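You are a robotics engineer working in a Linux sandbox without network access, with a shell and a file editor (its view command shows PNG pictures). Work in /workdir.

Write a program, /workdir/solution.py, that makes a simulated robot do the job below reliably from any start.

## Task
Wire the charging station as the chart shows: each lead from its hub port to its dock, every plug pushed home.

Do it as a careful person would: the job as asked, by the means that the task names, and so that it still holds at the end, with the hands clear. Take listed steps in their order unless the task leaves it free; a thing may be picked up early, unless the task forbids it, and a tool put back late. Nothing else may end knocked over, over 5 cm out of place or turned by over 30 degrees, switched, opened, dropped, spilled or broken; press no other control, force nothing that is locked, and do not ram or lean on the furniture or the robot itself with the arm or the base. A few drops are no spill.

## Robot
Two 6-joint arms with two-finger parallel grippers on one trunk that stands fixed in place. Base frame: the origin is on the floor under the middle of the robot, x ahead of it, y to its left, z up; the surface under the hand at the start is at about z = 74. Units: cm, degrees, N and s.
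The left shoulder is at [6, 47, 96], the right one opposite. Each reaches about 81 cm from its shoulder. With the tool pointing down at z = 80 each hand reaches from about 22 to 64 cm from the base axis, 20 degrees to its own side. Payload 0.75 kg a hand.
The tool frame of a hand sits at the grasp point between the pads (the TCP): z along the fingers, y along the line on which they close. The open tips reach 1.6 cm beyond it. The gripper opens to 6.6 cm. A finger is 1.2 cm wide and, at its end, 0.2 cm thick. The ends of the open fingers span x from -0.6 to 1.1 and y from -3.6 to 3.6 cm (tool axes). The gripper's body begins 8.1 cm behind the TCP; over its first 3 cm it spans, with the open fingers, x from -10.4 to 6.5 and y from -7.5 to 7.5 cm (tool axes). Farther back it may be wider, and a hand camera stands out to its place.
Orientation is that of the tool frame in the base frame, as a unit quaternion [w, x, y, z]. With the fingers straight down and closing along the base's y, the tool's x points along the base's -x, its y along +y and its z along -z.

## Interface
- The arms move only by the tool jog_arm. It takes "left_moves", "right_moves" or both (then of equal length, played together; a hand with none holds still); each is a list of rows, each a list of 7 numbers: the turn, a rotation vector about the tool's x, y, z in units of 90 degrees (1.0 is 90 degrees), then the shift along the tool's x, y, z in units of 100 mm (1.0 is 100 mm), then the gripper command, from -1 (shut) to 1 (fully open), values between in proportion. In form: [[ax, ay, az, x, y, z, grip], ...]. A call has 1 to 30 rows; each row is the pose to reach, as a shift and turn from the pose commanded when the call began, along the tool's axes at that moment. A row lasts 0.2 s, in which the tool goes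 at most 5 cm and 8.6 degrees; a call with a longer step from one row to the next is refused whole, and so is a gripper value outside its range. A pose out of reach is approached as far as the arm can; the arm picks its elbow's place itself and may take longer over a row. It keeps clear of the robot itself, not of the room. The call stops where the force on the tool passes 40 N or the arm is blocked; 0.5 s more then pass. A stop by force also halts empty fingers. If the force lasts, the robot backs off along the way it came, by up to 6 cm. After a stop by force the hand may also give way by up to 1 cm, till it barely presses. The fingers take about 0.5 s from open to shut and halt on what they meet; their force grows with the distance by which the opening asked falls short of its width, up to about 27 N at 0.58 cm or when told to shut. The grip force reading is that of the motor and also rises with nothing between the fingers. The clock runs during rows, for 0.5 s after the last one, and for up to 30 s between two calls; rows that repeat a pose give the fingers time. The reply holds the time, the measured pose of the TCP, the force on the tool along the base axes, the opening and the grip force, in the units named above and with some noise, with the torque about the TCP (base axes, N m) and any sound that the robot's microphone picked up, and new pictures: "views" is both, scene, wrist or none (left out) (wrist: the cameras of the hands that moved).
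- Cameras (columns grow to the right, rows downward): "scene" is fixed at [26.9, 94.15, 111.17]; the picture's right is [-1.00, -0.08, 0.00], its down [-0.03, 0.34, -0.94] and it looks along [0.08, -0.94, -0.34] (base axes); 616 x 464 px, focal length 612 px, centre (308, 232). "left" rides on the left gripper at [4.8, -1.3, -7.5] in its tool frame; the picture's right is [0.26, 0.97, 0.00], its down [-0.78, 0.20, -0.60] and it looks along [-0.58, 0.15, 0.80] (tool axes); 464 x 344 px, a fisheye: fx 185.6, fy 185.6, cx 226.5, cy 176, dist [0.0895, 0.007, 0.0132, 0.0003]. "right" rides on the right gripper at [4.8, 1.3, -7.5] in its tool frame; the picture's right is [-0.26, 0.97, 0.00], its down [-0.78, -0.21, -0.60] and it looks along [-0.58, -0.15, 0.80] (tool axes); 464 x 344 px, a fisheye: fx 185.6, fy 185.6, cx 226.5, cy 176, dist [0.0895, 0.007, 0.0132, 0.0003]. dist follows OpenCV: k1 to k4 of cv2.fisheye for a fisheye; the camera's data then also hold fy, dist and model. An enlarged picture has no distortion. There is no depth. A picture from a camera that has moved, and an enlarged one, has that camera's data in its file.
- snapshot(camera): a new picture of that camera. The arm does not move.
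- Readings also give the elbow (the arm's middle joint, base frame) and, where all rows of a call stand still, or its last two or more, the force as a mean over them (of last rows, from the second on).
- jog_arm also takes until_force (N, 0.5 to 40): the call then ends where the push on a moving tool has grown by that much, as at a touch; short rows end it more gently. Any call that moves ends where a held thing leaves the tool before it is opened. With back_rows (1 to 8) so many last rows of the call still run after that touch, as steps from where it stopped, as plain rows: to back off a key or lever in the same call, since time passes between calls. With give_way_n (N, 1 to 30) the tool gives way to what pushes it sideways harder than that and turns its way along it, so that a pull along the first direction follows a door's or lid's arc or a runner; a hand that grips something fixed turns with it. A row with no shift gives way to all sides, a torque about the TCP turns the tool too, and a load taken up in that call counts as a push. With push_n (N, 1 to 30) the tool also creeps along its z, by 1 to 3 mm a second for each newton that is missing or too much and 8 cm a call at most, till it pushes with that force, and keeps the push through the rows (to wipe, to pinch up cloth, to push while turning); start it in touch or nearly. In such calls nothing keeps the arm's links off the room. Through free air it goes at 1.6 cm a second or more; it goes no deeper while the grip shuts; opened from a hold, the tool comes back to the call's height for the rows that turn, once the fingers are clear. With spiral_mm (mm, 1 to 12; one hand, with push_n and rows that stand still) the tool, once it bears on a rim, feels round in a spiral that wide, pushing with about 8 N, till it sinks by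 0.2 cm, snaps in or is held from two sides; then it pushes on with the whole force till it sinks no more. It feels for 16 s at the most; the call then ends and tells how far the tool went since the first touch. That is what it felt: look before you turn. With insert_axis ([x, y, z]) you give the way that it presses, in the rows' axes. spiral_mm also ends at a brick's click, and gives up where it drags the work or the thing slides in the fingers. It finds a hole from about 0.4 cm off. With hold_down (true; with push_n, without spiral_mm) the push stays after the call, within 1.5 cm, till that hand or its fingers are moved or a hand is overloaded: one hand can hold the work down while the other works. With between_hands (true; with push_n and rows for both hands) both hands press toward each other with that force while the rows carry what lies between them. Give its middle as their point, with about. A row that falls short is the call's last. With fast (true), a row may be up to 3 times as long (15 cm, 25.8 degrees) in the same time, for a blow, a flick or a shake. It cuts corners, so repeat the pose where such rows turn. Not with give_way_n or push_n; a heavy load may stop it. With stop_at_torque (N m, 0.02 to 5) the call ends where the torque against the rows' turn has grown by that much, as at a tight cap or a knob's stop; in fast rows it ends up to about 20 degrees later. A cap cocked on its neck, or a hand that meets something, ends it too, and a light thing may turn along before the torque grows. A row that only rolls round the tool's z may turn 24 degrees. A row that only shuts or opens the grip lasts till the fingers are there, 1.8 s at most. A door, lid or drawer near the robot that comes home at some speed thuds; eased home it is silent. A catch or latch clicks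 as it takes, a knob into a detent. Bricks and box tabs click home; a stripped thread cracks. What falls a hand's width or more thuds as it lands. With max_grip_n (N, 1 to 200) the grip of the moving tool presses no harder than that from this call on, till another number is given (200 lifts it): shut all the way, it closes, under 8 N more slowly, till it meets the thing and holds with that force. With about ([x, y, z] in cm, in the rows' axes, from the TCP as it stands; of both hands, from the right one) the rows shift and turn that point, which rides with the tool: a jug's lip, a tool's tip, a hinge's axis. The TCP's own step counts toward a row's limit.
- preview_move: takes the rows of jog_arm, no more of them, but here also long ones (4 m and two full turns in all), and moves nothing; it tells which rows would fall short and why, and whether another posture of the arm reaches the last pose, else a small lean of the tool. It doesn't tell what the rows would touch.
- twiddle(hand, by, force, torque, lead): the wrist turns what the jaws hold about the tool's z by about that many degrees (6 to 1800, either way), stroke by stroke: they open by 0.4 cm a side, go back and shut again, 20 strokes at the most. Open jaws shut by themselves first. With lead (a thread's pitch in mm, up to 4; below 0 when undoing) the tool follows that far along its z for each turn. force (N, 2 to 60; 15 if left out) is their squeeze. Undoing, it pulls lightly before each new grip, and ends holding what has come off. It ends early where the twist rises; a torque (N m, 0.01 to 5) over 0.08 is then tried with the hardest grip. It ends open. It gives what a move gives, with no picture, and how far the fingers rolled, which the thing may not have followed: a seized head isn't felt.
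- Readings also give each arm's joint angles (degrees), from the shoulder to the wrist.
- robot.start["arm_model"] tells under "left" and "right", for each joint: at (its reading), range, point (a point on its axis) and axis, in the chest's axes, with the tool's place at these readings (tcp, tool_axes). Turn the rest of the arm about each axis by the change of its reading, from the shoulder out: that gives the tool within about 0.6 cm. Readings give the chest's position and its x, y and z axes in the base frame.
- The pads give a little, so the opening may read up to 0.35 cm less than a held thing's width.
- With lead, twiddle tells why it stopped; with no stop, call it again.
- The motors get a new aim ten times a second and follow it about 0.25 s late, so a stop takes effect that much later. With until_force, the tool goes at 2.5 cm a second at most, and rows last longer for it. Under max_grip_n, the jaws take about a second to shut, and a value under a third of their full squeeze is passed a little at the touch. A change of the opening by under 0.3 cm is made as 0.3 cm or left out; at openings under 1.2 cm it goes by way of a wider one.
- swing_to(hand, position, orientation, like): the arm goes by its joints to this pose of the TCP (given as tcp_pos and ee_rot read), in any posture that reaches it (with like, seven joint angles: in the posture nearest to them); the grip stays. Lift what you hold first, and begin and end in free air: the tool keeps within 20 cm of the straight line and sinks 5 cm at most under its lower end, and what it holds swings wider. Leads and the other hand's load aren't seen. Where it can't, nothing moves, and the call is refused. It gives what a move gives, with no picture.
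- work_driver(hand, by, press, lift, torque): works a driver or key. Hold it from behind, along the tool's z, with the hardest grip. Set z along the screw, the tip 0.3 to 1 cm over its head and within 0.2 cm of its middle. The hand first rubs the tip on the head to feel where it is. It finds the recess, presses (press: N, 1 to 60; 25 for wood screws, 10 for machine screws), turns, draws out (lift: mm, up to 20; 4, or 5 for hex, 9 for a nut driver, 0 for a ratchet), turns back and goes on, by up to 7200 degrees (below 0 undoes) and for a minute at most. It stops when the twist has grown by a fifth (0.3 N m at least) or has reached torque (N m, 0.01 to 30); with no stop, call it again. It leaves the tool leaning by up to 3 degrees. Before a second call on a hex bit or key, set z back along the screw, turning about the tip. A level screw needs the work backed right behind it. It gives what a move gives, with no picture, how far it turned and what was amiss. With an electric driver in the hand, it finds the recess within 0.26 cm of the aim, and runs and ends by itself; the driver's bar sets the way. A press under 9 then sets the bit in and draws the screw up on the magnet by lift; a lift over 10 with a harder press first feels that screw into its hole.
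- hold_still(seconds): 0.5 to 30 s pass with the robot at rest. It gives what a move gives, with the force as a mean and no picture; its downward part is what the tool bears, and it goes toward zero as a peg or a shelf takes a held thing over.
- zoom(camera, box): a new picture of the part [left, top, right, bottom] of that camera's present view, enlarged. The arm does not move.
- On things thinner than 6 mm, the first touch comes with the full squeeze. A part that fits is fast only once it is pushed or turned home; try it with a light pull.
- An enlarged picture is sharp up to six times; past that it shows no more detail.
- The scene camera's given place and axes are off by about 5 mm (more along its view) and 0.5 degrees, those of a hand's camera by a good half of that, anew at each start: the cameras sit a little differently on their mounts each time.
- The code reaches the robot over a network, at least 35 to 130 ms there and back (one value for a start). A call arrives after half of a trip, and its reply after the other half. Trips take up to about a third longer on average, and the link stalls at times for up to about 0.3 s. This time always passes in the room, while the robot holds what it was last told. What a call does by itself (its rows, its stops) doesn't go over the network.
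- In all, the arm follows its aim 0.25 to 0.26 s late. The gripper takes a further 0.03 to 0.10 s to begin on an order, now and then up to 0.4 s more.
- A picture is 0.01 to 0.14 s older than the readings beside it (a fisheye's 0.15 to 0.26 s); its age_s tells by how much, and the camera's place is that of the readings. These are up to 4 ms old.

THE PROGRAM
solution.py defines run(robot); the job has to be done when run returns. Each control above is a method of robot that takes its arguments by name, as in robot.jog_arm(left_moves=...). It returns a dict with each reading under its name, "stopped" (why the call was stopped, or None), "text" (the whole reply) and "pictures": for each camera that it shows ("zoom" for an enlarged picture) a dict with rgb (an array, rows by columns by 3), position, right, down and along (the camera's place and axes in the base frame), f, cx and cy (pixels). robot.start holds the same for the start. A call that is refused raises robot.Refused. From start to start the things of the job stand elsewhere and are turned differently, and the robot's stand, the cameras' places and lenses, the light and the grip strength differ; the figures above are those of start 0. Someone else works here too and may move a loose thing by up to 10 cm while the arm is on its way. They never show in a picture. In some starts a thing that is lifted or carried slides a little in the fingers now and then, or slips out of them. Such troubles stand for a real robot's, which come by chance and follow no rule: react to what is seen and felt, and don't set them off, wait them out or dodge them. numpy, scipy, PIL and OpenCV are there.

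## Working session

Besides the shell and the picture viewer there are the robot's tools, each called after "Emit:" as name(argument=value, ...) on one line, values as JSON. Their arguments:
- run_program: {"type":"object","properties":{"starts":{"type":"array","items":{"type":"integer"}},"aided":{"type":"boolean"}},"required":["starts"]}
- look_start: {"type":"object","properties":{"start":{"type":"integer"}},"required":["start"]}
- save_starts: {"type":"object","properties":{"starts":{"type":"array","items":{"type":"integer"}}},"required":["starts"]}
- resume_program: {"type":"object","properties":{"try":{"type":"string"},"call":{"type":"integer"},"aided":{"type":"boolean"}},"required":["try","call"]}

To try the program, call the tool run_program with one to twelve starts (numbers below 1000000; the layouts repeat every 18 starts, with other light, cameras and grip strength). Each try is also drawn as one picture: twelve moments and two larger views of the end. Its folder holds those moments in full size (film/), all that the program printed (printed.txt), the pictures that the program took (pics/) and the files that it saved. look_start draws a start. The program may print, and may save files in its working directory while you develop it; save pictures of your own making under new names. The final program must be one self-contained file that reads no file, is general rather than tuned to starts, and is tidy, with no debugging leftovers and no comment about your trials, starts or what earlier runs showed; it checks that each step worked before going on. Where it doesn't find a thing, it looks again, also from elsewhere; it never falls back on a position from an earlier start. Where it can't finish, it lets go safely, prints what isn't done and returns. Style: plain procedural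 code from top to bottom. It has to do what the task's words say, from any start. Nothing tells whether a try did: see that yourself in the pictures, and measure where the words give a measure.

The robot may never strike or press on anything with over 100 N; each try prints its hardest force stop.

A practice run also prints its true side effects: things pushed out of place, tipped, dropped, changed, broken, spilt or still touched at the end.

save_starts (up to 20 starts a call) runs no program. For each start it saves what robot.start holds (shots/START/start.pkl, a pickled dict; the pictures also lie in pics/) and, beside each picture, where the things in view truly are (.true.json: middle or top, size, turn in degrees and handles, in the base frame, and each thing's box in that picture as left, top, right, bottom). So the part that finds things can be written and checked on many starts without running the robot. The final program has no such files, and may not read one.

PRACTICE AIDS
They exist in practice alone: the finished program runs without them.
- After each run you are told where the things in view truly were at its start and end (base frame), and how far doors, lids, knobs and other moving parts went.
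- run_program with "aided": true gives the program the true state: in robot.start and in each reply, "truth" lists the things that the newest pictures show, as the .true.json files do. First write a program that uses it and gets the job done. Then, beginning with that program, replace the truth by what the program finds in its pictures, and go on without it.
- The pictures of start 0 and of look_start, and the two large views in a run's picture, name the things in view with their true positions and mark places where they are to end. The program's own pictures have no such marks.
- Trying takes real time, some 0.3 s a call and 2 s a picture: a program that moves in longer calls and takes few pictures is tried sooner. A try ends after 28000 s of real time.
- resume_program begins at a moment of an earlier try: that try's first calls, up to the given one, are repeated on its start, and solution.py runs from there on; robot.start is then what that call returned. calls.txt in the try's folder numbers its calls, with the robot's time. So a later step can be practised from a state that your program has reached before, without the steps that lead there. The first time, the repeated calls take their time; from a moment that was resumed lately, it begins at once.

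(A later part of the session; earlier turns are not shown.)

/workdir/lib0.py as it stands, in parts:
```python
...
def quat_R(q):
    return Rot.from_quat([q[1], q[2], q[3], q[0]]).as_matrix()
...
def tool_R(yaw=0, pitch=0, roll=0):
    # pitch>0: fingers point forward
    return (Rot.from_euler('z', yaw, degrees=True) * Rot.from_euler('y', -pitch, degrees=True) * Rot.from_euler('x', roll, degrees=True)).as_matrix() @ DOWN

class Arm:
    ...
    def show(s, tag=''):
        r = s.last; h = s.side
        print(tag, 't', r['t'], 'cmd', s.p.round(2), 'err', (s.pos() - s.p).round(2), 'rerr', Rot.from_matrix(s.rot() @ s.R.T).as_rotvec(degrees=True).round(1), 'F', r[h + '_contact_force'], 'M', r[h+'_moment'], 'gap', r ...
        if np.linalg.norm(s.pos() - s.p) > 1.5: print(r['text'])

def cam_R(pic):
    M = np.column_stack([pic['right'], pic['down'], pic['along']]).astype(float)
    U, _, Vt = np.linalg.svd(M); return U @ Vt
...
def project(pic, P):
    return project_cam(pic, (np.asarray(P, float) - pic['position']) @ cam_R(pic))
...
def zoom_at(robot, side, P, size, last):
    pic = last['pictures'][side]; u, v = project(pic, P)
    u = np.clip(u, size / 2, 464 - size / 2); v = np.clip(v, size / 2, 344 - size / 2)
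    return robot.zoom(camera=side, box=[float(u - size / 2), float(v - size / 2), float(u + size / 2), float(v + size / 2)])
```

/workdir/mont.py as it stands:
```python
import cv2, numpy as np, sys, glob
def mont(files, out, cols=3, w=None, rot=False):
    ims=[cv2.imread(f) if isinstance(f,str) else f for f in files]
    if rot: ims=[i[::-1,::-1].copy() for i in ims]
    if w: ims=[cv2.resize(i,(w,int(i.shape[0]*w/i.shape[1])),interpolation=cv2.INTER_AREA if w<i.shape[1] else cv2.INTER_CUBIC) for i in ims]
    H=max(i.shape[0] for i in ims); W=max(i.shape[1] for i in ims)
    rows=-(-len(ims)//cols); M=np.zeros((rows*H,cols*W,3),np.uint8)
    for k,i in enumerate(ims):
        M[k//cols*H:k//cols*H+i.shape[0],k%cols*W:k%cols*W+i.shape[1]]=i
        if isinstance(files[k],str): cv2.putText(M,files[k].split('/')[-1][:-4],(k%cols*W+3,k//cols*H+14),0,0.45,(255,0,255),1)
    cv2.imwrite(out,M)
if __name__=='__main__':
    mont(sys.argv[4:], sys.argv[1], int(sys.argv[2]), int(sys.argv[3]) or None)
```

```bash
cd /workdir; grep -v -E "force|moment|gap:|chest|elbow" runs/006_start0/printed.txt | head -60
```

```text
C t 3.6 cmd [ 48.5 -32.2  87. ] err [-0.47  0.01 -0.14] rerr [ 0.6  0.4 -0. ] F [-3.2, -0.2, 1.2] M [-0.01, 0.05, -0.03] gap 6.6 0.2 None
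C t 5.3 cmd [ 46.5 -31.2  83. ] err [0.19 0.33 0.48] rerr [ 1.4 -0.2 -0.3] F [1.1, 0.4, 0.5] M [0.06, 0.06, 0.02] gap 6.6 0.0 None
C t 7.4 cmd [ 50.5 -34.2  87. ] err [-0.44  0.2  -0.23] rerr [ 0.7  0.3 -0.1] F [-0.9, -0.3, 0.3] M [-0.08, -0.06, -0.01] gap 6.6 0.2 None
C t 8.8 cmd [ 47.5 -31.2  93. ] err [ 1.63 -1.61 -3.66] rerr [ 1.1  0.7 18.3] F [2.6, 1.5, -1.1] M [0.02, 0.04, -0.04] gap 6.6 0.0 None
t: 8.8
left_tcp_pos: [45.25, 33.04, 98.82]
left_ee_rot: [-0.006, 0.001, 1.0, 0.003]
left_joint angles: [19.6, 12.7, 0.0, 87.3, -0.1, 80.9, 19.5]
right_tcp_pos: [49.13, -32.81, 89.34]
right_ee_rot: [0.291, -0.149, 0.943, 0.057]
right_joint angles: [17.6, 9.3, 0.0, 119.5, -175.0, -16.7, 175.2]
right hand out of reach, approached as far as the arm can: row 3 (row 3: joint 4, 6 at its end (1 is at the shoulder); short by 1.0 cm and 5.0 degrees)
right joints allow a turn about the tool's z of: [0.0, -350.0]
C t 9.8 cmd [ 50.5 -28.2  87. ] err [-1.4  -4.63  2.31] rerr [ 1.3  0.4 53.4] F [2.6, 1.0, -0.9] M [-0.04, 0.01, 0.0] gap 6.6 0.0 None
t: 9.8
left_tcp_pos: [45.25, 33.04, 98.82]
left_ee_rot: [-0.006, 0.001, 1.0, 0.003]
left_joint angles: [19.6, 12.7, 0.0, 87.2, -0.1, 80.9, 19.5]
right_tcp_pos: [49.1, -32.83, 89.31]
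right_ee_rot: [0.291, -0.15, 0.943, 0.057]
right_joint angles: [17.6, 9.3, 0.0, 119.7, -175.2, -16.6, 175.2]
right hand out of reach, approached as far as the arm can: row 1 (row 1: joint 4, 6 at its end (1 is at the shoulder); short by 1.4 cm and 7.0 degrees)
right joints allow a turn about the tool's z of: [0.0, -350.0]
B t 13.2 cmd [ 48.8 -17.5  87. ] err [ -9.53 -10.58   2.86] rerr [ 1.1  0.2 53.5] F [-1.8, -0.7, 1.2] M [-0.02, 0.05, 0.04] gap 6.6 0.0 None
t: 13.2
left_tcp_pos: [45.26, 33.04, 98.82]
left_ee_rot: [-0.006, 0.001, 1.0, 0.003]
left_joint angles: [19.6, 12.7, 0.0, 87.2, -0.1, 80.9, 19.5]
right_tcp_pos: [39.27, -28.08, 89.86]
right_ee_rot: [0.267, -0.427, 0.852, 0.144]
right_joint angles: [19.6, -0.3, 0.0, 131.8, -131.8, -26.6, 106.6]
right joints allow a turn about the tool's z of: [70.0, -280.0]
B t 14.7 cmd [ 46.8 -16.5  83. ] err [ -8.93 -11.99   3.21] rerr [ 0.6 -0.9 53.5] F [0.7, 0.4, 1.3] M [-0.1, -0.01, -0.03] gap 6.6 0.0 None
t: 14.7
left_tcp_pos: [45.26, 33.03, 98.82]
left_ee_rot: [-0.006, 0.001, 1.0, 0.003]
left_joint angles: [19.6, 12.7, 0.0, 87.2, -0.1, 80.9, 19.5]
right_tcp_pos: [37.87, -28.49, 86.21]
right_ee_rot: [0.349, -0.414, 0.822, 0.177]
right_joint angles: [16.5, 4.5, 0.0, 143.1, -75.3, -26.7, 46.0]
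right joints allow a turn about the tool's z of: [130.0, -220.0]
B t 16.9 cmd [ 50.8 -19.5  87. ] err [-8.8  -7.97  2.9 ] rerr [ 0.8 -0.2 53.4] F [-1.6, 0.0, -0.1] M [0.03, -0.03, -0.02] gap 6.6 0.1 None
t: 16.9
left_tcp_pos: [45.26, 33.03, 98.82]
left_ee_rot: [-0.006, 0.001, 1.0, 0.003]
left_joint angles: [19.6, 12.7, 0.0, 87.2, -0.1, 80.9, 19.5]
right_tcp_pos: [42.0, -27.47, 89.9]
right_ee_rot: [0.219, -0.663, 0.683, 0.215]
right_joint angles: [12.5, 12.8, 0.0, 113.7, -135.2, -53.5, 76.5]
right joints allow a turn about the tool's z of: [100.0, -250.0]
B t 19.1 cmd [ 47.8 -16.5  93. ] err [ -9.54 -11.59   2.74] rerr [ 1.2 -0.1 53.9] F [2.5, 1.2, 0.1] M [0.03, 0.07, -0.01] gap 6.6 0.1 None
t: 19.1
left_tcp_pos: [45.26, 33.03, 98.82]
left_ee_rot: [-0.006, 0.001, 1.0, 0.003]
left_joint angles: [19.6, 12.7, 0.0, 87.2, -0.1, 80.9, 19.5]
right_tcp_pos: [38.26, -28.09, 95.74]
right_ee_rot: [0.269, -0.429, 0.85, 0.146]
right_joint angles: [20.1, -9.2, 0.0, 128.3, -145.2, -35.8, 122.4]
right joints allow a turn about the tool's z of: [50.0, -300.0]
B t 20.6 cmd [ 50.8 -13.5  87. ] err [-12.78 -12.36   5.98] rerr [ 1.3 -0.9 68.9] F [-0.2, 0.0, 1.4] M [-0.01, 0.07, 0.01] gap 6.6 0.1 None
```

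```bash
cd /workdir
cat > kin0.py <<'EOF'
from lib0 import *
UPPER, FORE, HAND, CRANK = 30.594, 30.0, 20.0, 11.31
def ik(side, p, R):
    S = np.array([6., 47 if side == 'left' else -47, 96.])
    w = p - HAND * R[:, 2] - S; d = np.linalg.norm(w)
    az = np.arctan2(w[1], w[0])
    c = (d * d - UPPER ** 2 - FORE ** 2) / (2 * UPPER * FORE)
    if c > 1: return None
    bend = np.arccos(c)
    up = np.arctan2(np.hypot(w[0], w[1]), w[2]) - np.arctan2(FORE * np.sin(bend), UPPER + FORE * np.cos(bend))
    F = Rot.from_euler('ZY', [az, up + bend]).as_matrix()
    a = Rot.from_matrix(F.T @ R).as_euler('ZYZ', degrees=True)
    return np.array([np.degrees(az), np.degrees(up) - CRANK, np.degrees(bend) + CRANK, a[0], a[1], a[2]])
def fk(side, q):
    S = np.array([6., 47 if side == 'left' else -47, 96.])
    E = S + Rot.from_euler('ZY', [q[0], q[1] + CRANK], degrees=True).apply([0, 0, UPPER])
    F = Rot.from_euler('ZY', [q[0], q[1] + q[2]], degrees=True)
    R = (F * Rot.from_euler('ZYZ', q[3:], degrees=True)).as_matrix()
    return E + F.apply([0, 0, FORE]) + HAND * R[:, 2], R
EOF
python3 -c "
from kin0 import *
np.set_printoptions(suppress=True,linewidth=160)
log=pickle.load(open('runs/003_start0/log.pkl','rb'))
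for r in log:
    if 'left_tcp_pos' in r:
      for s in ['left','right']:
        if s in r['pictures']: print(s,r[s+'_joint angles'], ik(s,np.array(r[s+'_tcp_pos']),quat_R(r[s+'_ee_rot'])).round(1))
for i in range(0,18,3):
    d=pickle.load(open(f'shots/{i}/start.pkl','rb'))
    for s in ['left','right']:
        R=quat_R(d[s+'_ee_rot']); pic=d['pictures'][s]
        print(s,(R.T@(pic['position']-d[s+'_tcp_pos'])).round(2), Rot.from_matrix(R.T@cam_R(pic)).as_rotvec(degrees=True).round(2), pic['cx'],pic['cy'],pic['dist'])
"
```

```text
right [49.1, 33.4, 0.0, 102.6, -55.7, 31.5, 95.4] [ 49.1  33.2 102.7 -55.7  31.5  95.5]
right [31.9, 23.0, 0.0, 126.3, -88.4, 17.3, 115.9] [ 32.   22.8 126.4 -88.3  17.4 115.9]
right [59.6, 52.8, 0.0, 63.6, -39.1, 51.4, 81.5] [ 59.6  52.6  63.8 -39.2  51.3  81.7]
right [31.7, 29.8, 0.0, 103.8, 0.8, 46.2, 66.0] [ 31.7  29.7 104.    0.8  46.1  66.2]
right [20.2, 14.8, 0.0, 134.2, 1.3, 31.5, 54.1] [ 20.2  14.7 134.2   1.3  31.5  54.1]
right [26.3, 22.3, 0.0, 122.7, -10.9, 52.9, 159.5] [ 26.4  22.2 122.8 -10.9  53.1 159.6]
right [34.2, 15.1, 0.0, 107.8, 0.8, 56.3, 174.9] [ 34.2  15.  107.8   0.8  56.4 175. ]
left [32.3, 32.0, 0.0, 99.9, -0.5, 47.7, 10.7] [-32.4  31.8 100.1   0.6  47.7 -10.7]
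left [28.2, 16.7, 0.0, 116.9, 0.7, 53.6, 175.3] [ -28.2   16.6  117.    -0.7   53.7 -175.2]
left [ 4.85 -1.25 -7.51] [-31.26 -23.98  72.51] 226.5 176.0 [0.0895 0.007  0.0132 0.0003]
right [ 4.8   1.34 -7.52] [-25.63 -33.33 100.91] 226.5 176.0 [0.0895 0.007  0.0132 0.0003]
left [ 4.81 -1.29 -7.52] [-31.19 -23.95  72.49] 226.5 176.0 [0.0895 0.007  0.0132 0.0003]
right [ 4.87  1.27 -7.51] [-25.67 -33.35 100.89] 226.5 176.0 [0.0895 0.007  0.0132 0.0003]
left [ 4.89 -1.3  -7.54] [-31.04 -23.95  72.43] 226.5 176.0 [0.0895 0.007  0.0132 0.0003]
right [ 4.89  1.3  -7.53] [-25.63 -33.33 100.89] 226.5 176.0 [0.0895 0.007  0.0132 0.0003]
left [ 4.82 -1.32 -7.54] [-31.19 -24.04  72.46] 226.5 176.0 [0.0895 0.007  0.0132 0.0003]
right [ 4.9   1.24 -7.54] [-25.74 -33.36 100.94] 226.5 176.0 [0.0895 0.007  0.0132 0.0003]
left [ 4.82 -1.3  -7.52] [-31.12 -23.99  72.39] 226.5 176.0 [0.0895 0.007  0.0132 0.0003]
right [ 4.85  1.25 -7.53] [-25.61 -33.37 100.87] 226.5 176.0 [0.0895 0.007  0.0132 0.0003]
left [ 4.81 -1.23 -7.54] [-31.12 -24.03  72.54] 226.5 176.0 [0.0895 0.007  0.0132 0.0003]
right [ 4.77  1.26 -7.55] [-25.56 -33.63 100.91] 226.5 176.0 [0.0895 0.007  0.0132 0.0003]
```

```bash
cd /workdir; cat >> kin0.py <<'EOF'
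def margin(side, p, R):
    q = ik(side, np.asarray(p, float), R)
    if q is None: return -99
    return min(70 - q[1], (q[2] - 20) / 2, (q[4] - 8) / 2, (120 - abs(q[3])) / 3, (172 - abs(q[5])) / 2, 175 - q[2])
def swing(arm, p, R, g=None, hold=2, **kw):
    p = np.asarray(p, float); g = arm.g if g is None else g
    q0 = ik(arm.side, arm.p, arm.R); q1 = ik(arm.side, p, R)
    for n in range(1, 29):
        P = [fk(arm.side, q0 + (q1 - q0) * k / n) for k in range(n + 1)]
        if all(np.linalg.norm(a[0] - b[0]) < 4.5 and Rot.from_matrix(a[1].T @ b[1]).magnitude() < 0.135 for a, b in zip(P, P[1:])): break
    P = P[1:] + P[-1:] * hold
    rows = [list(Rot.from_matrix(arm.R.T @ b).as_rotvec(degrees=True) / 90) + list(arm.R.T @ (a - arm.p) / 10) + [g] for a, b in P]
    r = arm.robot.jog_arm(**{arm.side + '_moves': rows}, **kw)
    arm.p, arm.R, arm.g, arm.last = p, R, g, r
    return r
EOF
cat > mk0.sh <<'EOF'
(cat lib0.py; tail -n +2 plugfit0.py; tail -n +2 kin0.py; [ -f boxfit0.py ] && tail -n +2 boxfit0.py; cat $1) > solution.py
EOF
cat > e1.py <<'EOF'

def run(robot):
    L = Arm(robot, 'left'); A = Arm(robot, 'right')
    log = []
    def look(arm, name, P, dist, elev, yaw, size):
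        # camera at dist from P, elevation elev, heading yaw
        best = None
        for pitch in range(45, -11, -5):
            R = tool_R(yaw, pitch)
            off = elev - (54 - pitch)
            C = np.array(P) + dist * Rot.from_euler('z', yaw, degrees=True).apply([-np.cos(np.radians(elev)), 0, np.sin(np.radians(elev))])
            p = C - R @ np.array([4.8, -1.3 if arm.side == 'left' else 1.3, -7.5])
            if 24 <= off <= 34 and margin(arm.side, p, R) > 2 and p[2] > 82.5: best = (p, R); break
        if best is None: print('skip', name, dist, elev, yaw); return
        r = swing(arm, *best, views='wrist'); arm.show(name)
        z = zoom_at(robot, arm.side, P, size, r); log.append((name, r, z))
    for arm, name, x, y, s in [(A,'C',49.5,-30.2,1),(A,'B',49.8,-15.5,1),(A,'hub',49.3,5,1.4),(L,'H',48.6,39.8,1),(L,'T',48.6,24.8,1),(L,'hub',49.3,5,1.4)]:
        if arm is L and name == 'H': swing(A, [35,-30,100], tool_R(), views='none')
        P = [x+2,y,77]
        for dist, elev, yaw in [(17,58,0),(17,50,-30),(17,50,30),(17,72,10),(21,42,0),(17,62,-40),(17,62,40)]:
            look(arm, name, P, dist*s**.5, elev, yaw, 120*s**.7)
    pickle.dump(log, open('log.pkl', 'wb'))
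EOF
sh mk0.sh e1.py
```

```text
(no output)
```

Emit:
run_program(starts=[0])

```text
start 0: the program ran to its end; ended at 99 s after 73 calls; force stops 0; side effects: none; picture: runs/007_start0/film.png
truly, at the start (base frame, cm): green lead middle [28.8, 21.4, 74.2]; green wide plug middle [36.9, 10.1, 74.5], turned -112.0 degrees; green slim plug middle [42.4, 24.0, 74.5], turned -112.0 degrees; red lead middle [26.5, 39.2, 74.2]; red wide plug middle [37.7, 31.0, 74.5], turned -94.0 degrees; red barrel plug middle [38.7, 46.0, 74.6], turned -94.0 degrees; yellow lead middle [27.6, -24.5, 74.2]; yellow wide plug middle [41.5, -25.1, 74.5], turned -125.0 degrees; yellow barrel plug middle [32.9, -37.4, 74.6], turned -125.0 degrees; orange lead middle [31.8, 7.6, 74.3]; orange wide plug middle [45.4, 10.8, 74.5], turned -110.0 degrees; orange slim plug middle [40.3, -3.3, 74.5], turned -110.0 degrees; wiring chart middle [73.1, -0.9, 87.3], turned -96.0 degrees
truly, at the end (base frame, cm): green lead middle [28.8, 21.4, 74.2]; green wide plug middle [36.9, 10.1, 74.5], turned -112.0 degrees; green slim plug middle [42.4, 24.0, 74.5], turned -112.0 degrees; red lead middle [26.5, 39.2, 74.2]; red wide plug middle [37.7, 31.0, 74.5], turned -94.0 degrees; red barrel plug middle [38.7, 46.0, 74.6], turned -94.0 degrees; yellow lead middle [27.6, -24.5, 74.2]; yellow wide plug middle [41.5, -25.1, 74.5], turned -125.0 degrees; yellow barrel plug middle [32.9, -37.4, 74.6], turned -125.0 degrees; orange lead middle [31.8, 7.6, 74.3]; orange wide plug middle [45.4, 10.8, 74.5], turned -110.0 degrees; orange slim plug middle [40.3, -3.3, 74.5], turned -110.0 degrees; wiring chart middle [73.1, -0.9, 87.3], turned -96.0 degrees
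cmd [48.92 42.27 86.63] err [ 0.22 -0.13  0.08] rerr [-0.1 -0.3 -0. ] F [0.9, 0.9, 0.4] M [0.02, -0.04, 0.0] gap 6.6 0.0 None
H t 56.5 cmd [47.62 39.58 86.63] err [0.12 0.14 0.36] rerr [-0.3 -0.6  0.1] F [-1.0, 0.6, -0.3] M [-0.07, 0.01, 0.0] gap 6.6 0.1 None
H t 58.7 cmd [51.68 41.31 87.17] err [-0.04 -0.1   0.18] rerr [-0.1 -0.1 -0.1] F [-2.6, 0.0, 0.8] M [-0.02, -0.01, 0.0] gap 6.6 0.0 None
skip H 21.0 42 0
H t 61.3 cmd [51.08 41.09 87.24] err [ 0.06 -0.18 -0.64] rerr [-0.1  0.8 -0.2] F [3.4, -0.3, -0.8] M [0.0, 0.06, -0.02] gap 6.6 0.0 None
H t 64.8 cmd [49.41 40.5  87.24] err [-0.1   0.12 -0.53] rerr [-0.1  0.5  0.2] F [0.0, 0.7, -0.4] M [-0.04, 0.02, 0.02] gap 6.6 0.1 None
T t 67.2 cmd [49.5  26.1  87.32] err [-0.08  0.23  0.15] rerr [ 0.4 -0.   0.5] F [-1.4, 1.5, 1.0] M [0.03, 0.0, 0.02] gap 6.6 0.0 None
T t 69.6 cmd [48.92 27.27 86.63] err [ 0.   -0.05 -0.56] rerr [0.7 0.5 0.3] F [2.4, -1.2, -1.9] M [0.03, 0.01, -0.05] gap 6.6 0.1 None
T t 73.2 cmd [47.62 24.58 86.63] err [0.05 0.23 0.18] rerr [-0.  -0.3  0. ] F [-1.6, 1.4, -1.0] M [-0.09, -0.01, 0.0] gap 6.6 0.1 None
T t 75.1 cmd [51.68 26.31 87.17] err [0.03 0.12 0.1 ] rerr [ 0.4 -0.2  0.4] F [-0.5, 0.2, -0.6] M [0.08, 0.01, 0.01] gap 6.6 0.0 None
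T t 77.5 cmd [43.69 26.1  89.14] err [ 0.26  0.23 -0.29] rerr [ 0.9 -0.   0.2] F [1.7, -1.9, 0.1] M [0.05, 0.02, 0.03] gap 6.6 0.0 None
T t 80.3 cmd [51.08 26.09 87.24] err [0.01 0.14 0.15] rerr [ 0.5 -0.3  0.1] F [-1.5, 1.2, -0.1] M [0.03, -0.07, -0.01] gap 6.6 0.0 None
T t 84.1 cmd [49.41 25.5  87.24] err [0.07 0.26 0.13] rerr [ 0.  -0.1  0. ] F [-2.0, 2.2, -1.0] M [-0.02, -0.05, 0.01] gap 6.6 0.1 None
hub t 86.4 cmd [48.55  6.3  89.96] err [ 0.1   0.31 -0.01] rerr [ 0.7 -0.3  0.1] F [-3.0, 3.1, 0.3] M [0.04, 0.0, 0.04] gap 6.6 0.1 None
hub t 88.6 cmd [47.88  8.47 89.02] err [-0.    0.14 -1.08] rerr [ 1.4  0.4 -0.1] F [3.0, -2.5, -0.9] M [0.03, 0.07, 0.02] gap 6.6 0.1 None
hub t 91.8 cmd [46.58  3.78 89.02] err [ 0.06  0.16 -0.04] rerr [ 0.4 -0.2 -0.3] F [-2.0, 4.3, 0.4] M [-0.05, 0.0, -0.05] gap 6.6 0.0 None
hub t 93.7 cmd [51.43  6.34 90.13] err [ 0.18  0.28 -0.12] rerr [ 0.8 -0.4  0.1] F [-3.1, 3.1, 0.7] M [0.05, 0.0, 0.02] gap 6.6 0.1 None
hub t 95.9 cmd [41.53  6.3  91.72] err [ 0.19 -0.01 -1.  ] rerr [ 1.5  0.1 -0. ] F [1.6, -3.3, -0.9] M [0.03, 0.06, 0.05] gap 6.6 0.0 None
hub t 98.5 cmd [50.66  7.23 89.99] err [-0.06  0.08  0.02] rerr [ 0.6 -0.2 -0. ] F [-2.2, 2.0, -0.3] M [0.01, 0.03, -0.03] gap 6.6 0.0 None
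skip hub 20.114671262538693 62 40
```

```bash
cd /workdir; python3 -c "
import pickle
from mont import mont
log=pickle.load(open('runs/007_start0/log.pkl','rb'))
print([(i,l[0]) for i,l in enumerate(log)])
Z=[l[2]['pictures']['zoom']['rgb'][...,::-1] for l in log]
mont([Z[i] for i in (0,2,4,6,10,11,16,18,21,22,27,29)],'v/a.png',4)
"
```

```text
[(0, 'C'), (1, 'C'), (2, 'C'), (3, 'C'), (4, 'C'), (5, 'C'), (6, 'C'), (7, 'B'), (8, 'B'), (9, 'B'), (10, 'B'), (11, 'B'), (12, 'B'), (13, 'B'), (14, 'hub'), (15, 'hub'), (16, 'hub'), (17, 'H'), (18, 'H'), (19, 'H'), (20, 'H'), (21, 'H'), (22, 'H'), (23, 'T'), (24, 'T'), (25, 'T'), (26, 'T'), (27, 'T'), (28, 'T'), (29, 'T'), (30, 'hub'), (31, 'hub'), (32, 'hub'), (33, 'hub'), (34, 'hub'), (35, 'hub')]
```

View /workdir/v/a.png

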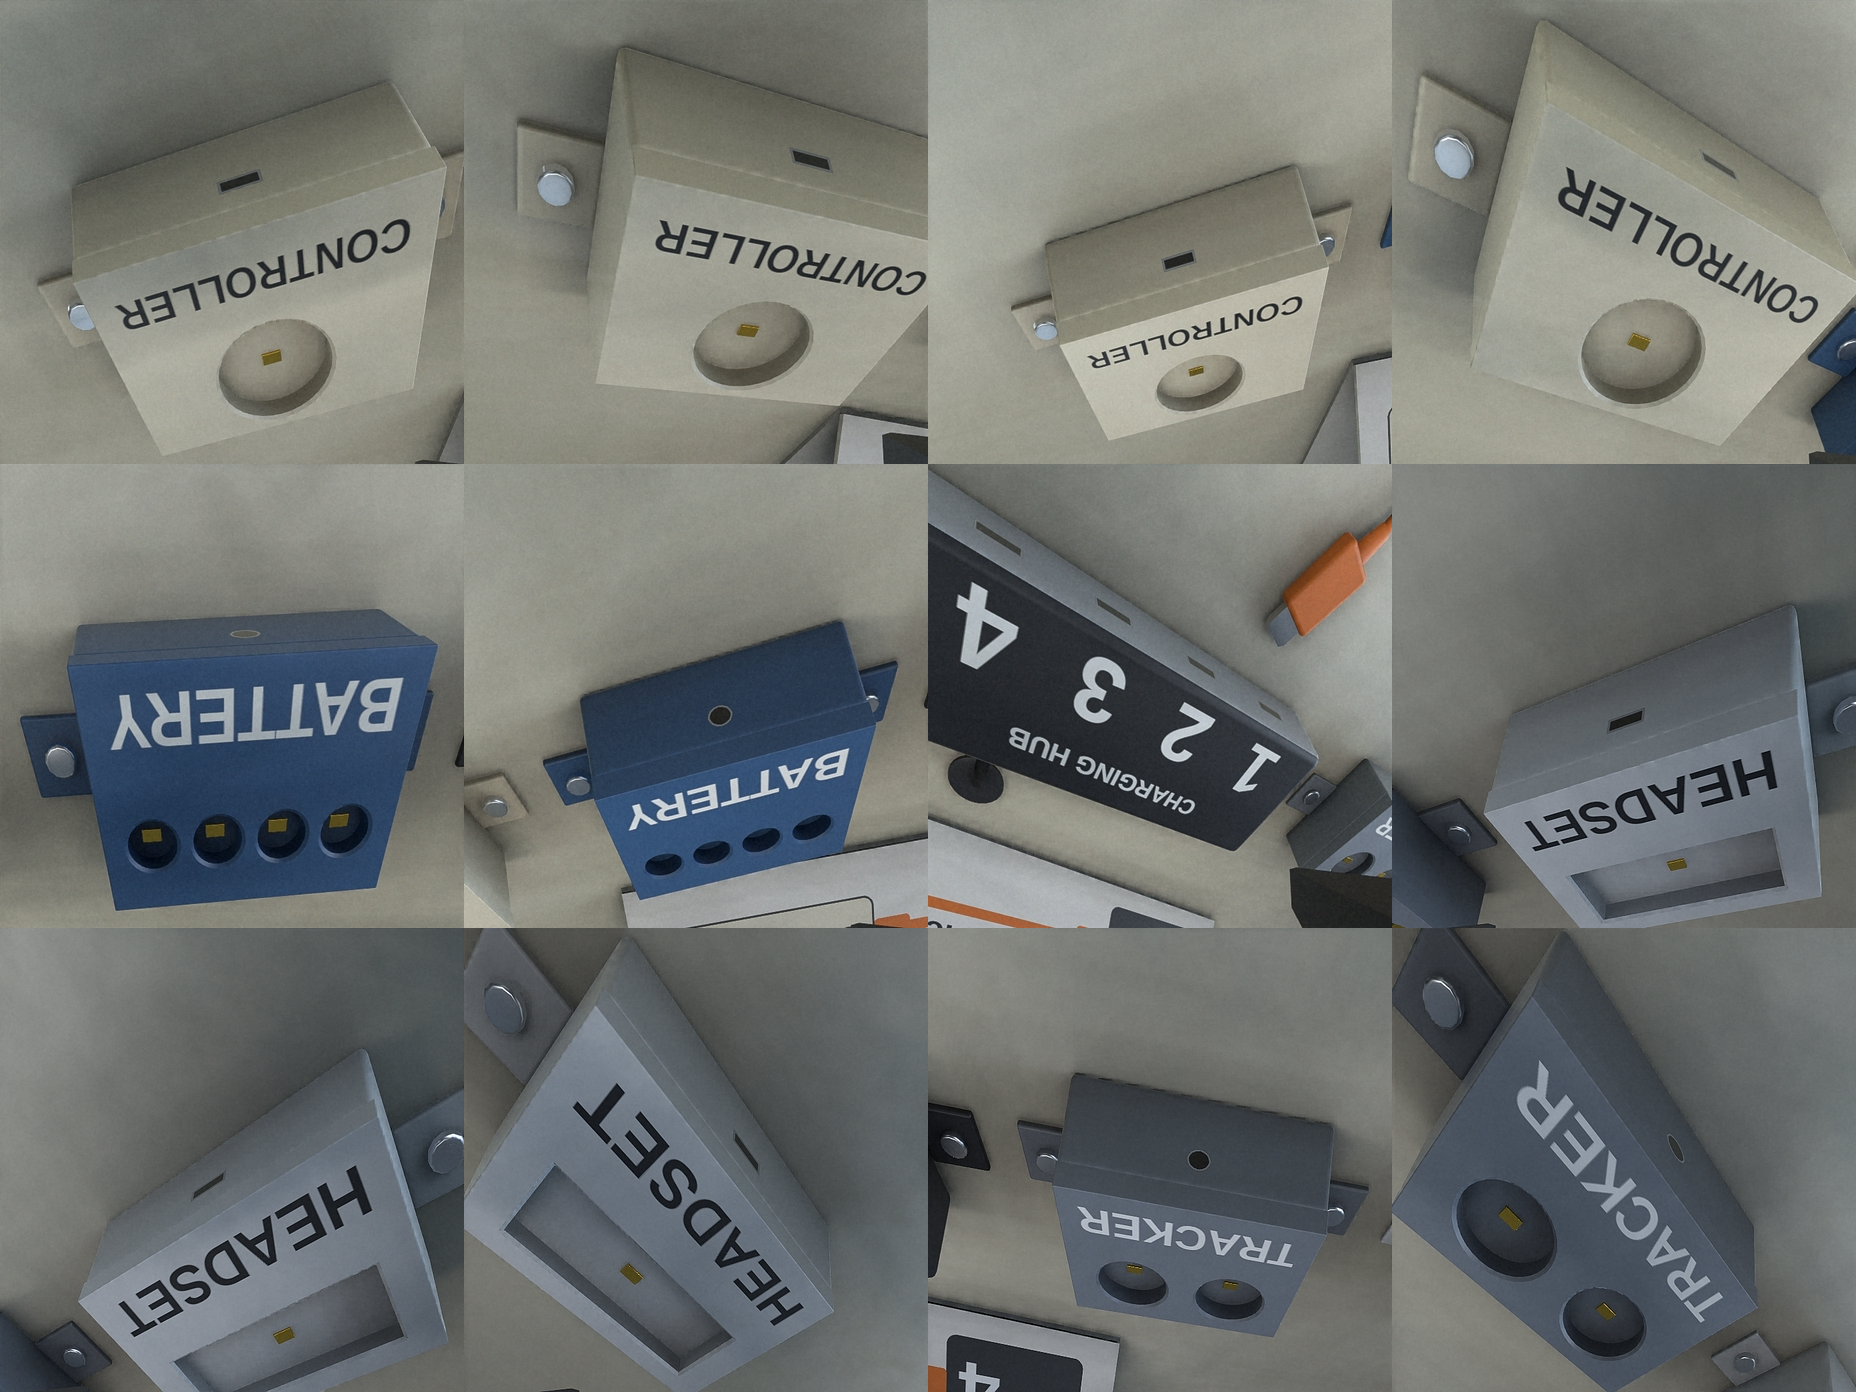

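```bash
cd /workdir; cat > boxfit0.py <<'EOF'
from plugfit0 import *
def dock_edges(d, kind):
    W, D, z0, z1, zs, o, pw, ph, pr = d
    E = []
    F, T, Lf, Rt = (-1, 0, 0), (0, 0, 1), (0, 1, 0), (0, -1, 0)
    E.append(((0, -W + .3, z0), (0, W - .3, z0), F, 0))
    E.append(((-o, -W - o, z1), (-o, W + o, z1), T, 0))
    E.append(((D + o, -W - o, z1), (D + o, W + o, z1), T, 0))
    E.append(((-o, -W, zs), (-o, W, zs), F, 0))
    for s in (-1, 1):
        E.append(((-o, s * (W + o), z1), (D + o, s * (W + o), z1), T, 0))
        E.append(((-o, s * (W + o), zs), (-o, s * (W + o), z1), F, 0))
    E += port_edges(0, pw, ph) if kind == 'slim' else disc_edges(pr)
    return E
def port_edges(y, pw, ph):
    c = [(0, y - pw, -ph), (0, y + pw, -ph), (0, y + pw, ph), (0, y - pw, ph)]
    return [(c[i], c[(i + 1) % 4], (-1, 0, 0), 1) for i in range(4)]
def disc_edges(pr):
    a = np.arange(13) * np.pi / 6; c = [(0, pr * 1.023 * np.cos(t), pr * 1.023 * np.sin(t)) for t in a]
    return [(c[i], c[i + 1], (-1, 0, 0), 1) for i in range(12)]
def hub_edges(d, kind=None):
    W, D, z0, z1, zf0, zf1, pitch, pw, ph, Wf = d
    F, T = (-1, 0, 0), (0, 0, 1)
    E = [((0, -W + .5, z0), (0, W - .5, z0), F, 0), ((0, -Wf, zf1), (0, Wf, zf1), F, 0), ((D, -W + .5, z1), (D, W - .5, z1), T, 0)]
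    for s in (-1, 1):
        E.append(((0, s * Wf, zf0 + .3), (0, s * Wf, zf1), F, 0))
        E.append(((.5, s * W, z1), (D - .5, s * W, z1), T, 0))
    for k in range(4): E += port_edges((1.5 - k) * pitch, pw, ph)
    return E
def pieces(pic, E, p, R, px=14):
    o = (pic['position'] - p) @ R; out = []
    for i, (A, B, n, tag) in enumerate(E):
        A = np.array(A, float); B = np.array(B, float)
        v = o - (A + B) / 2
        if np.dot(v, n) < 0.15 * np.linalg.norm(v): continue
        a, b = project(pic, p + np.array([A, B]) @ R.T); L = np.linalg.norm(a - b)
        m = int(np.clip(round(L / px), 1, 60)); trim = min(0.25, 1.5 / max(L, 1))
        t = np.linspace(trim, 1 - trim, m + 1)
        out += [(i, t[k], t[k + 1]) for k in range(m)]
    return np.array(out)
def ends(E, pc):
    A = np.array([e[0] for e in E], float)[pc[:, 0].astype(int)]; B = np.array([e[1] for e in E], float)[pc[:, 0].astype(int)]
    return A + (B - A) * pc[:, 1:2], A + (B - A) * pc[:, 2:3]
def search(pic, im, a, b, reach, sigma):
    T = b - a; N = np.stack([-T[:, 1], T[:, 0]], 1); N /= np.linalg.norm(N, axis=1, keepdims=True) + 1e-9
    s = np.arange(-reach - 3, reach + 3.01, 0.5); t = (np.arange(8) + .5) / 8
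    Q = a[:, None, None] + T[:, None, None] * t[None, :, None, None] + N[:, None, None] * s[None, None, :, None]
    Q = Q.reshape(-1, len(s), 2).astype(np.float32)
    v = cv2.remap(im, Q[..., 0], Q[..., 1], cv2.INTER_LINEAR, borderMode=cv2.BORDER_REPLICATE).reshape(len(a), 8, len(s), 3).mean(1)
    from scipy.ndimage import gaussian_filter1d
    g = np.linalg.norm(gaussian_filter1d(v, sigma * 2, axis=1, order=1), axis=2)[:, 5:-5] * 2; s = s[5:-5]
    k = np.clip((np.minimum(g, 8) ** .5 * np.exp(-.5 * (s / reach) ** 2) * ((g >= np.roll(g, 1, 1)) & (g >= np.roll(g, -1, 1)))).argmax(1), 1, len(s) - 2); i = np.arange(len(a))
    den = g[i, k - 1] - 2 * g[i, k] + g[i, k + 1]
    off = s[k] + 0.25 * np.clip((g[i, k - 1] - g[i, k + 1]) / np.minimum(den, -1e-6), -1, 1)
    M = (a + b) / 2 + N * off[:, None]; H, W = im.shape[:2]
    ok = (M.min(1) > 3) & (M[:, 0] < W - 4) & (M[:, 1] < H - 4)
    return M, N, g[i, k] * ok
def draw(pic, E, p, R, M=None, good=None):
    im = pic['rgb'][..., ::-1].copy()
    for A, B, n, tag in E:
        a, b = project(pic, p + np.array([A, B], float) @ R.T)
        cv2.line(im, tuple((a * 16).round().astype(int)), tuple((b * 16).round().astype(int)), (0, 255, 0), 1, cv2.LINE_AA, 4)
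    if M is not None:
        for m, g in zip(M, good): cv2.circle(im, tuple(m.round().astype(int)), 2, (255, 0, 0) if g else (0, 0, 255), -1)
    return im
def fit_box(pic, E, p0, R0, reaches=(24, 12, 6, 3, 2), w=(15, 15, 15, .3, .3, .3)):
    im = pic['rgb'].astype(np.float32); x = np.zeros(6)
    pose = lambda x: (p0 + x[3:], Rot.from_rotvec(x[:3]).as_matrix() @ R0)
    for reach in reaches:
        p, R = pose(x); pc = pieces(pic, E, p, R); A, B = ends(E, pc)
        M, N, g = search(pic, im, project(pic, p + A @ R.T), project(pic, p + B @ R.T), reach, .8 if reach < 5 else 1.5)
        wt = np.clip((g - .3) / 1.5, 0, 1)
        def res(x):
            p, R = pose(x); return np.r_[((project(pic, p + (A + B) / 2 @ R.T) - M) * N).sum(1) * wt, x * w]
        x = least_squares(res, x, loss='cauchy', f_scale=reach / 5).x
    r = res(x)[:-6]; p, R = pose(x)
    return p, R, dict(M=M, N=N, pc=pc, wt=wt, good=(np.abs(r) < .7 * wt) & (wt > .3), r=r)
EOF
cat > t2.py <<'EOF'
from boxfit0 import *
np.set_printoptions(suppress=True,linewidth=160)
log=pickle.load(open('runs/007_start0/log.pkl','rb'))
pic=log[4][2]['pictures']['zoom']
uv=np.array([(119,243),(369,167),(133,343),(401,266),(181,439),(375,389),(252,261)],float)
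def f(x):
    W,D,z0,z1=x[6:]; R=Rot.from_rotvec(x[:3]).as_matrix()
    P=np.array([(0,-W,z0),(0,W,z0),(0,-W,z1),(0,W,z1),(D,-W,z1),(D,W,z1),(0,0,0)])
    return np.r_[(project(pic,x[3:6]+P@R.T)-uv).ravel(),(W-4.5)*100]
x=least_squares(f,[0,0,0,49.5,-30,76.5,4.5,6,-2.5,2]).x; print(np.degrees(x[:3]).round(1),x[3:].round(2),f(x).round(1))
pic=log[30][2]['pictures']['zoom']
from mont import mont
mont([log[i][2]['pictures']['zoom']['rgb'][...,::-1] for i in (30,34)],'v/a.png',2,900)
EOF
python3 t2.py
```

```text
[ 0.  -3.2 -2.4] [ 51.3  -29.45  76.83   4.5    6.41  -2.37   1.83] [-0.9  0.8  0.2 -0.7  0.8 -0.9 -0.7  0.7 -0.4  0.1  0.6  0.2  0.4 -0.1  0. ]
```

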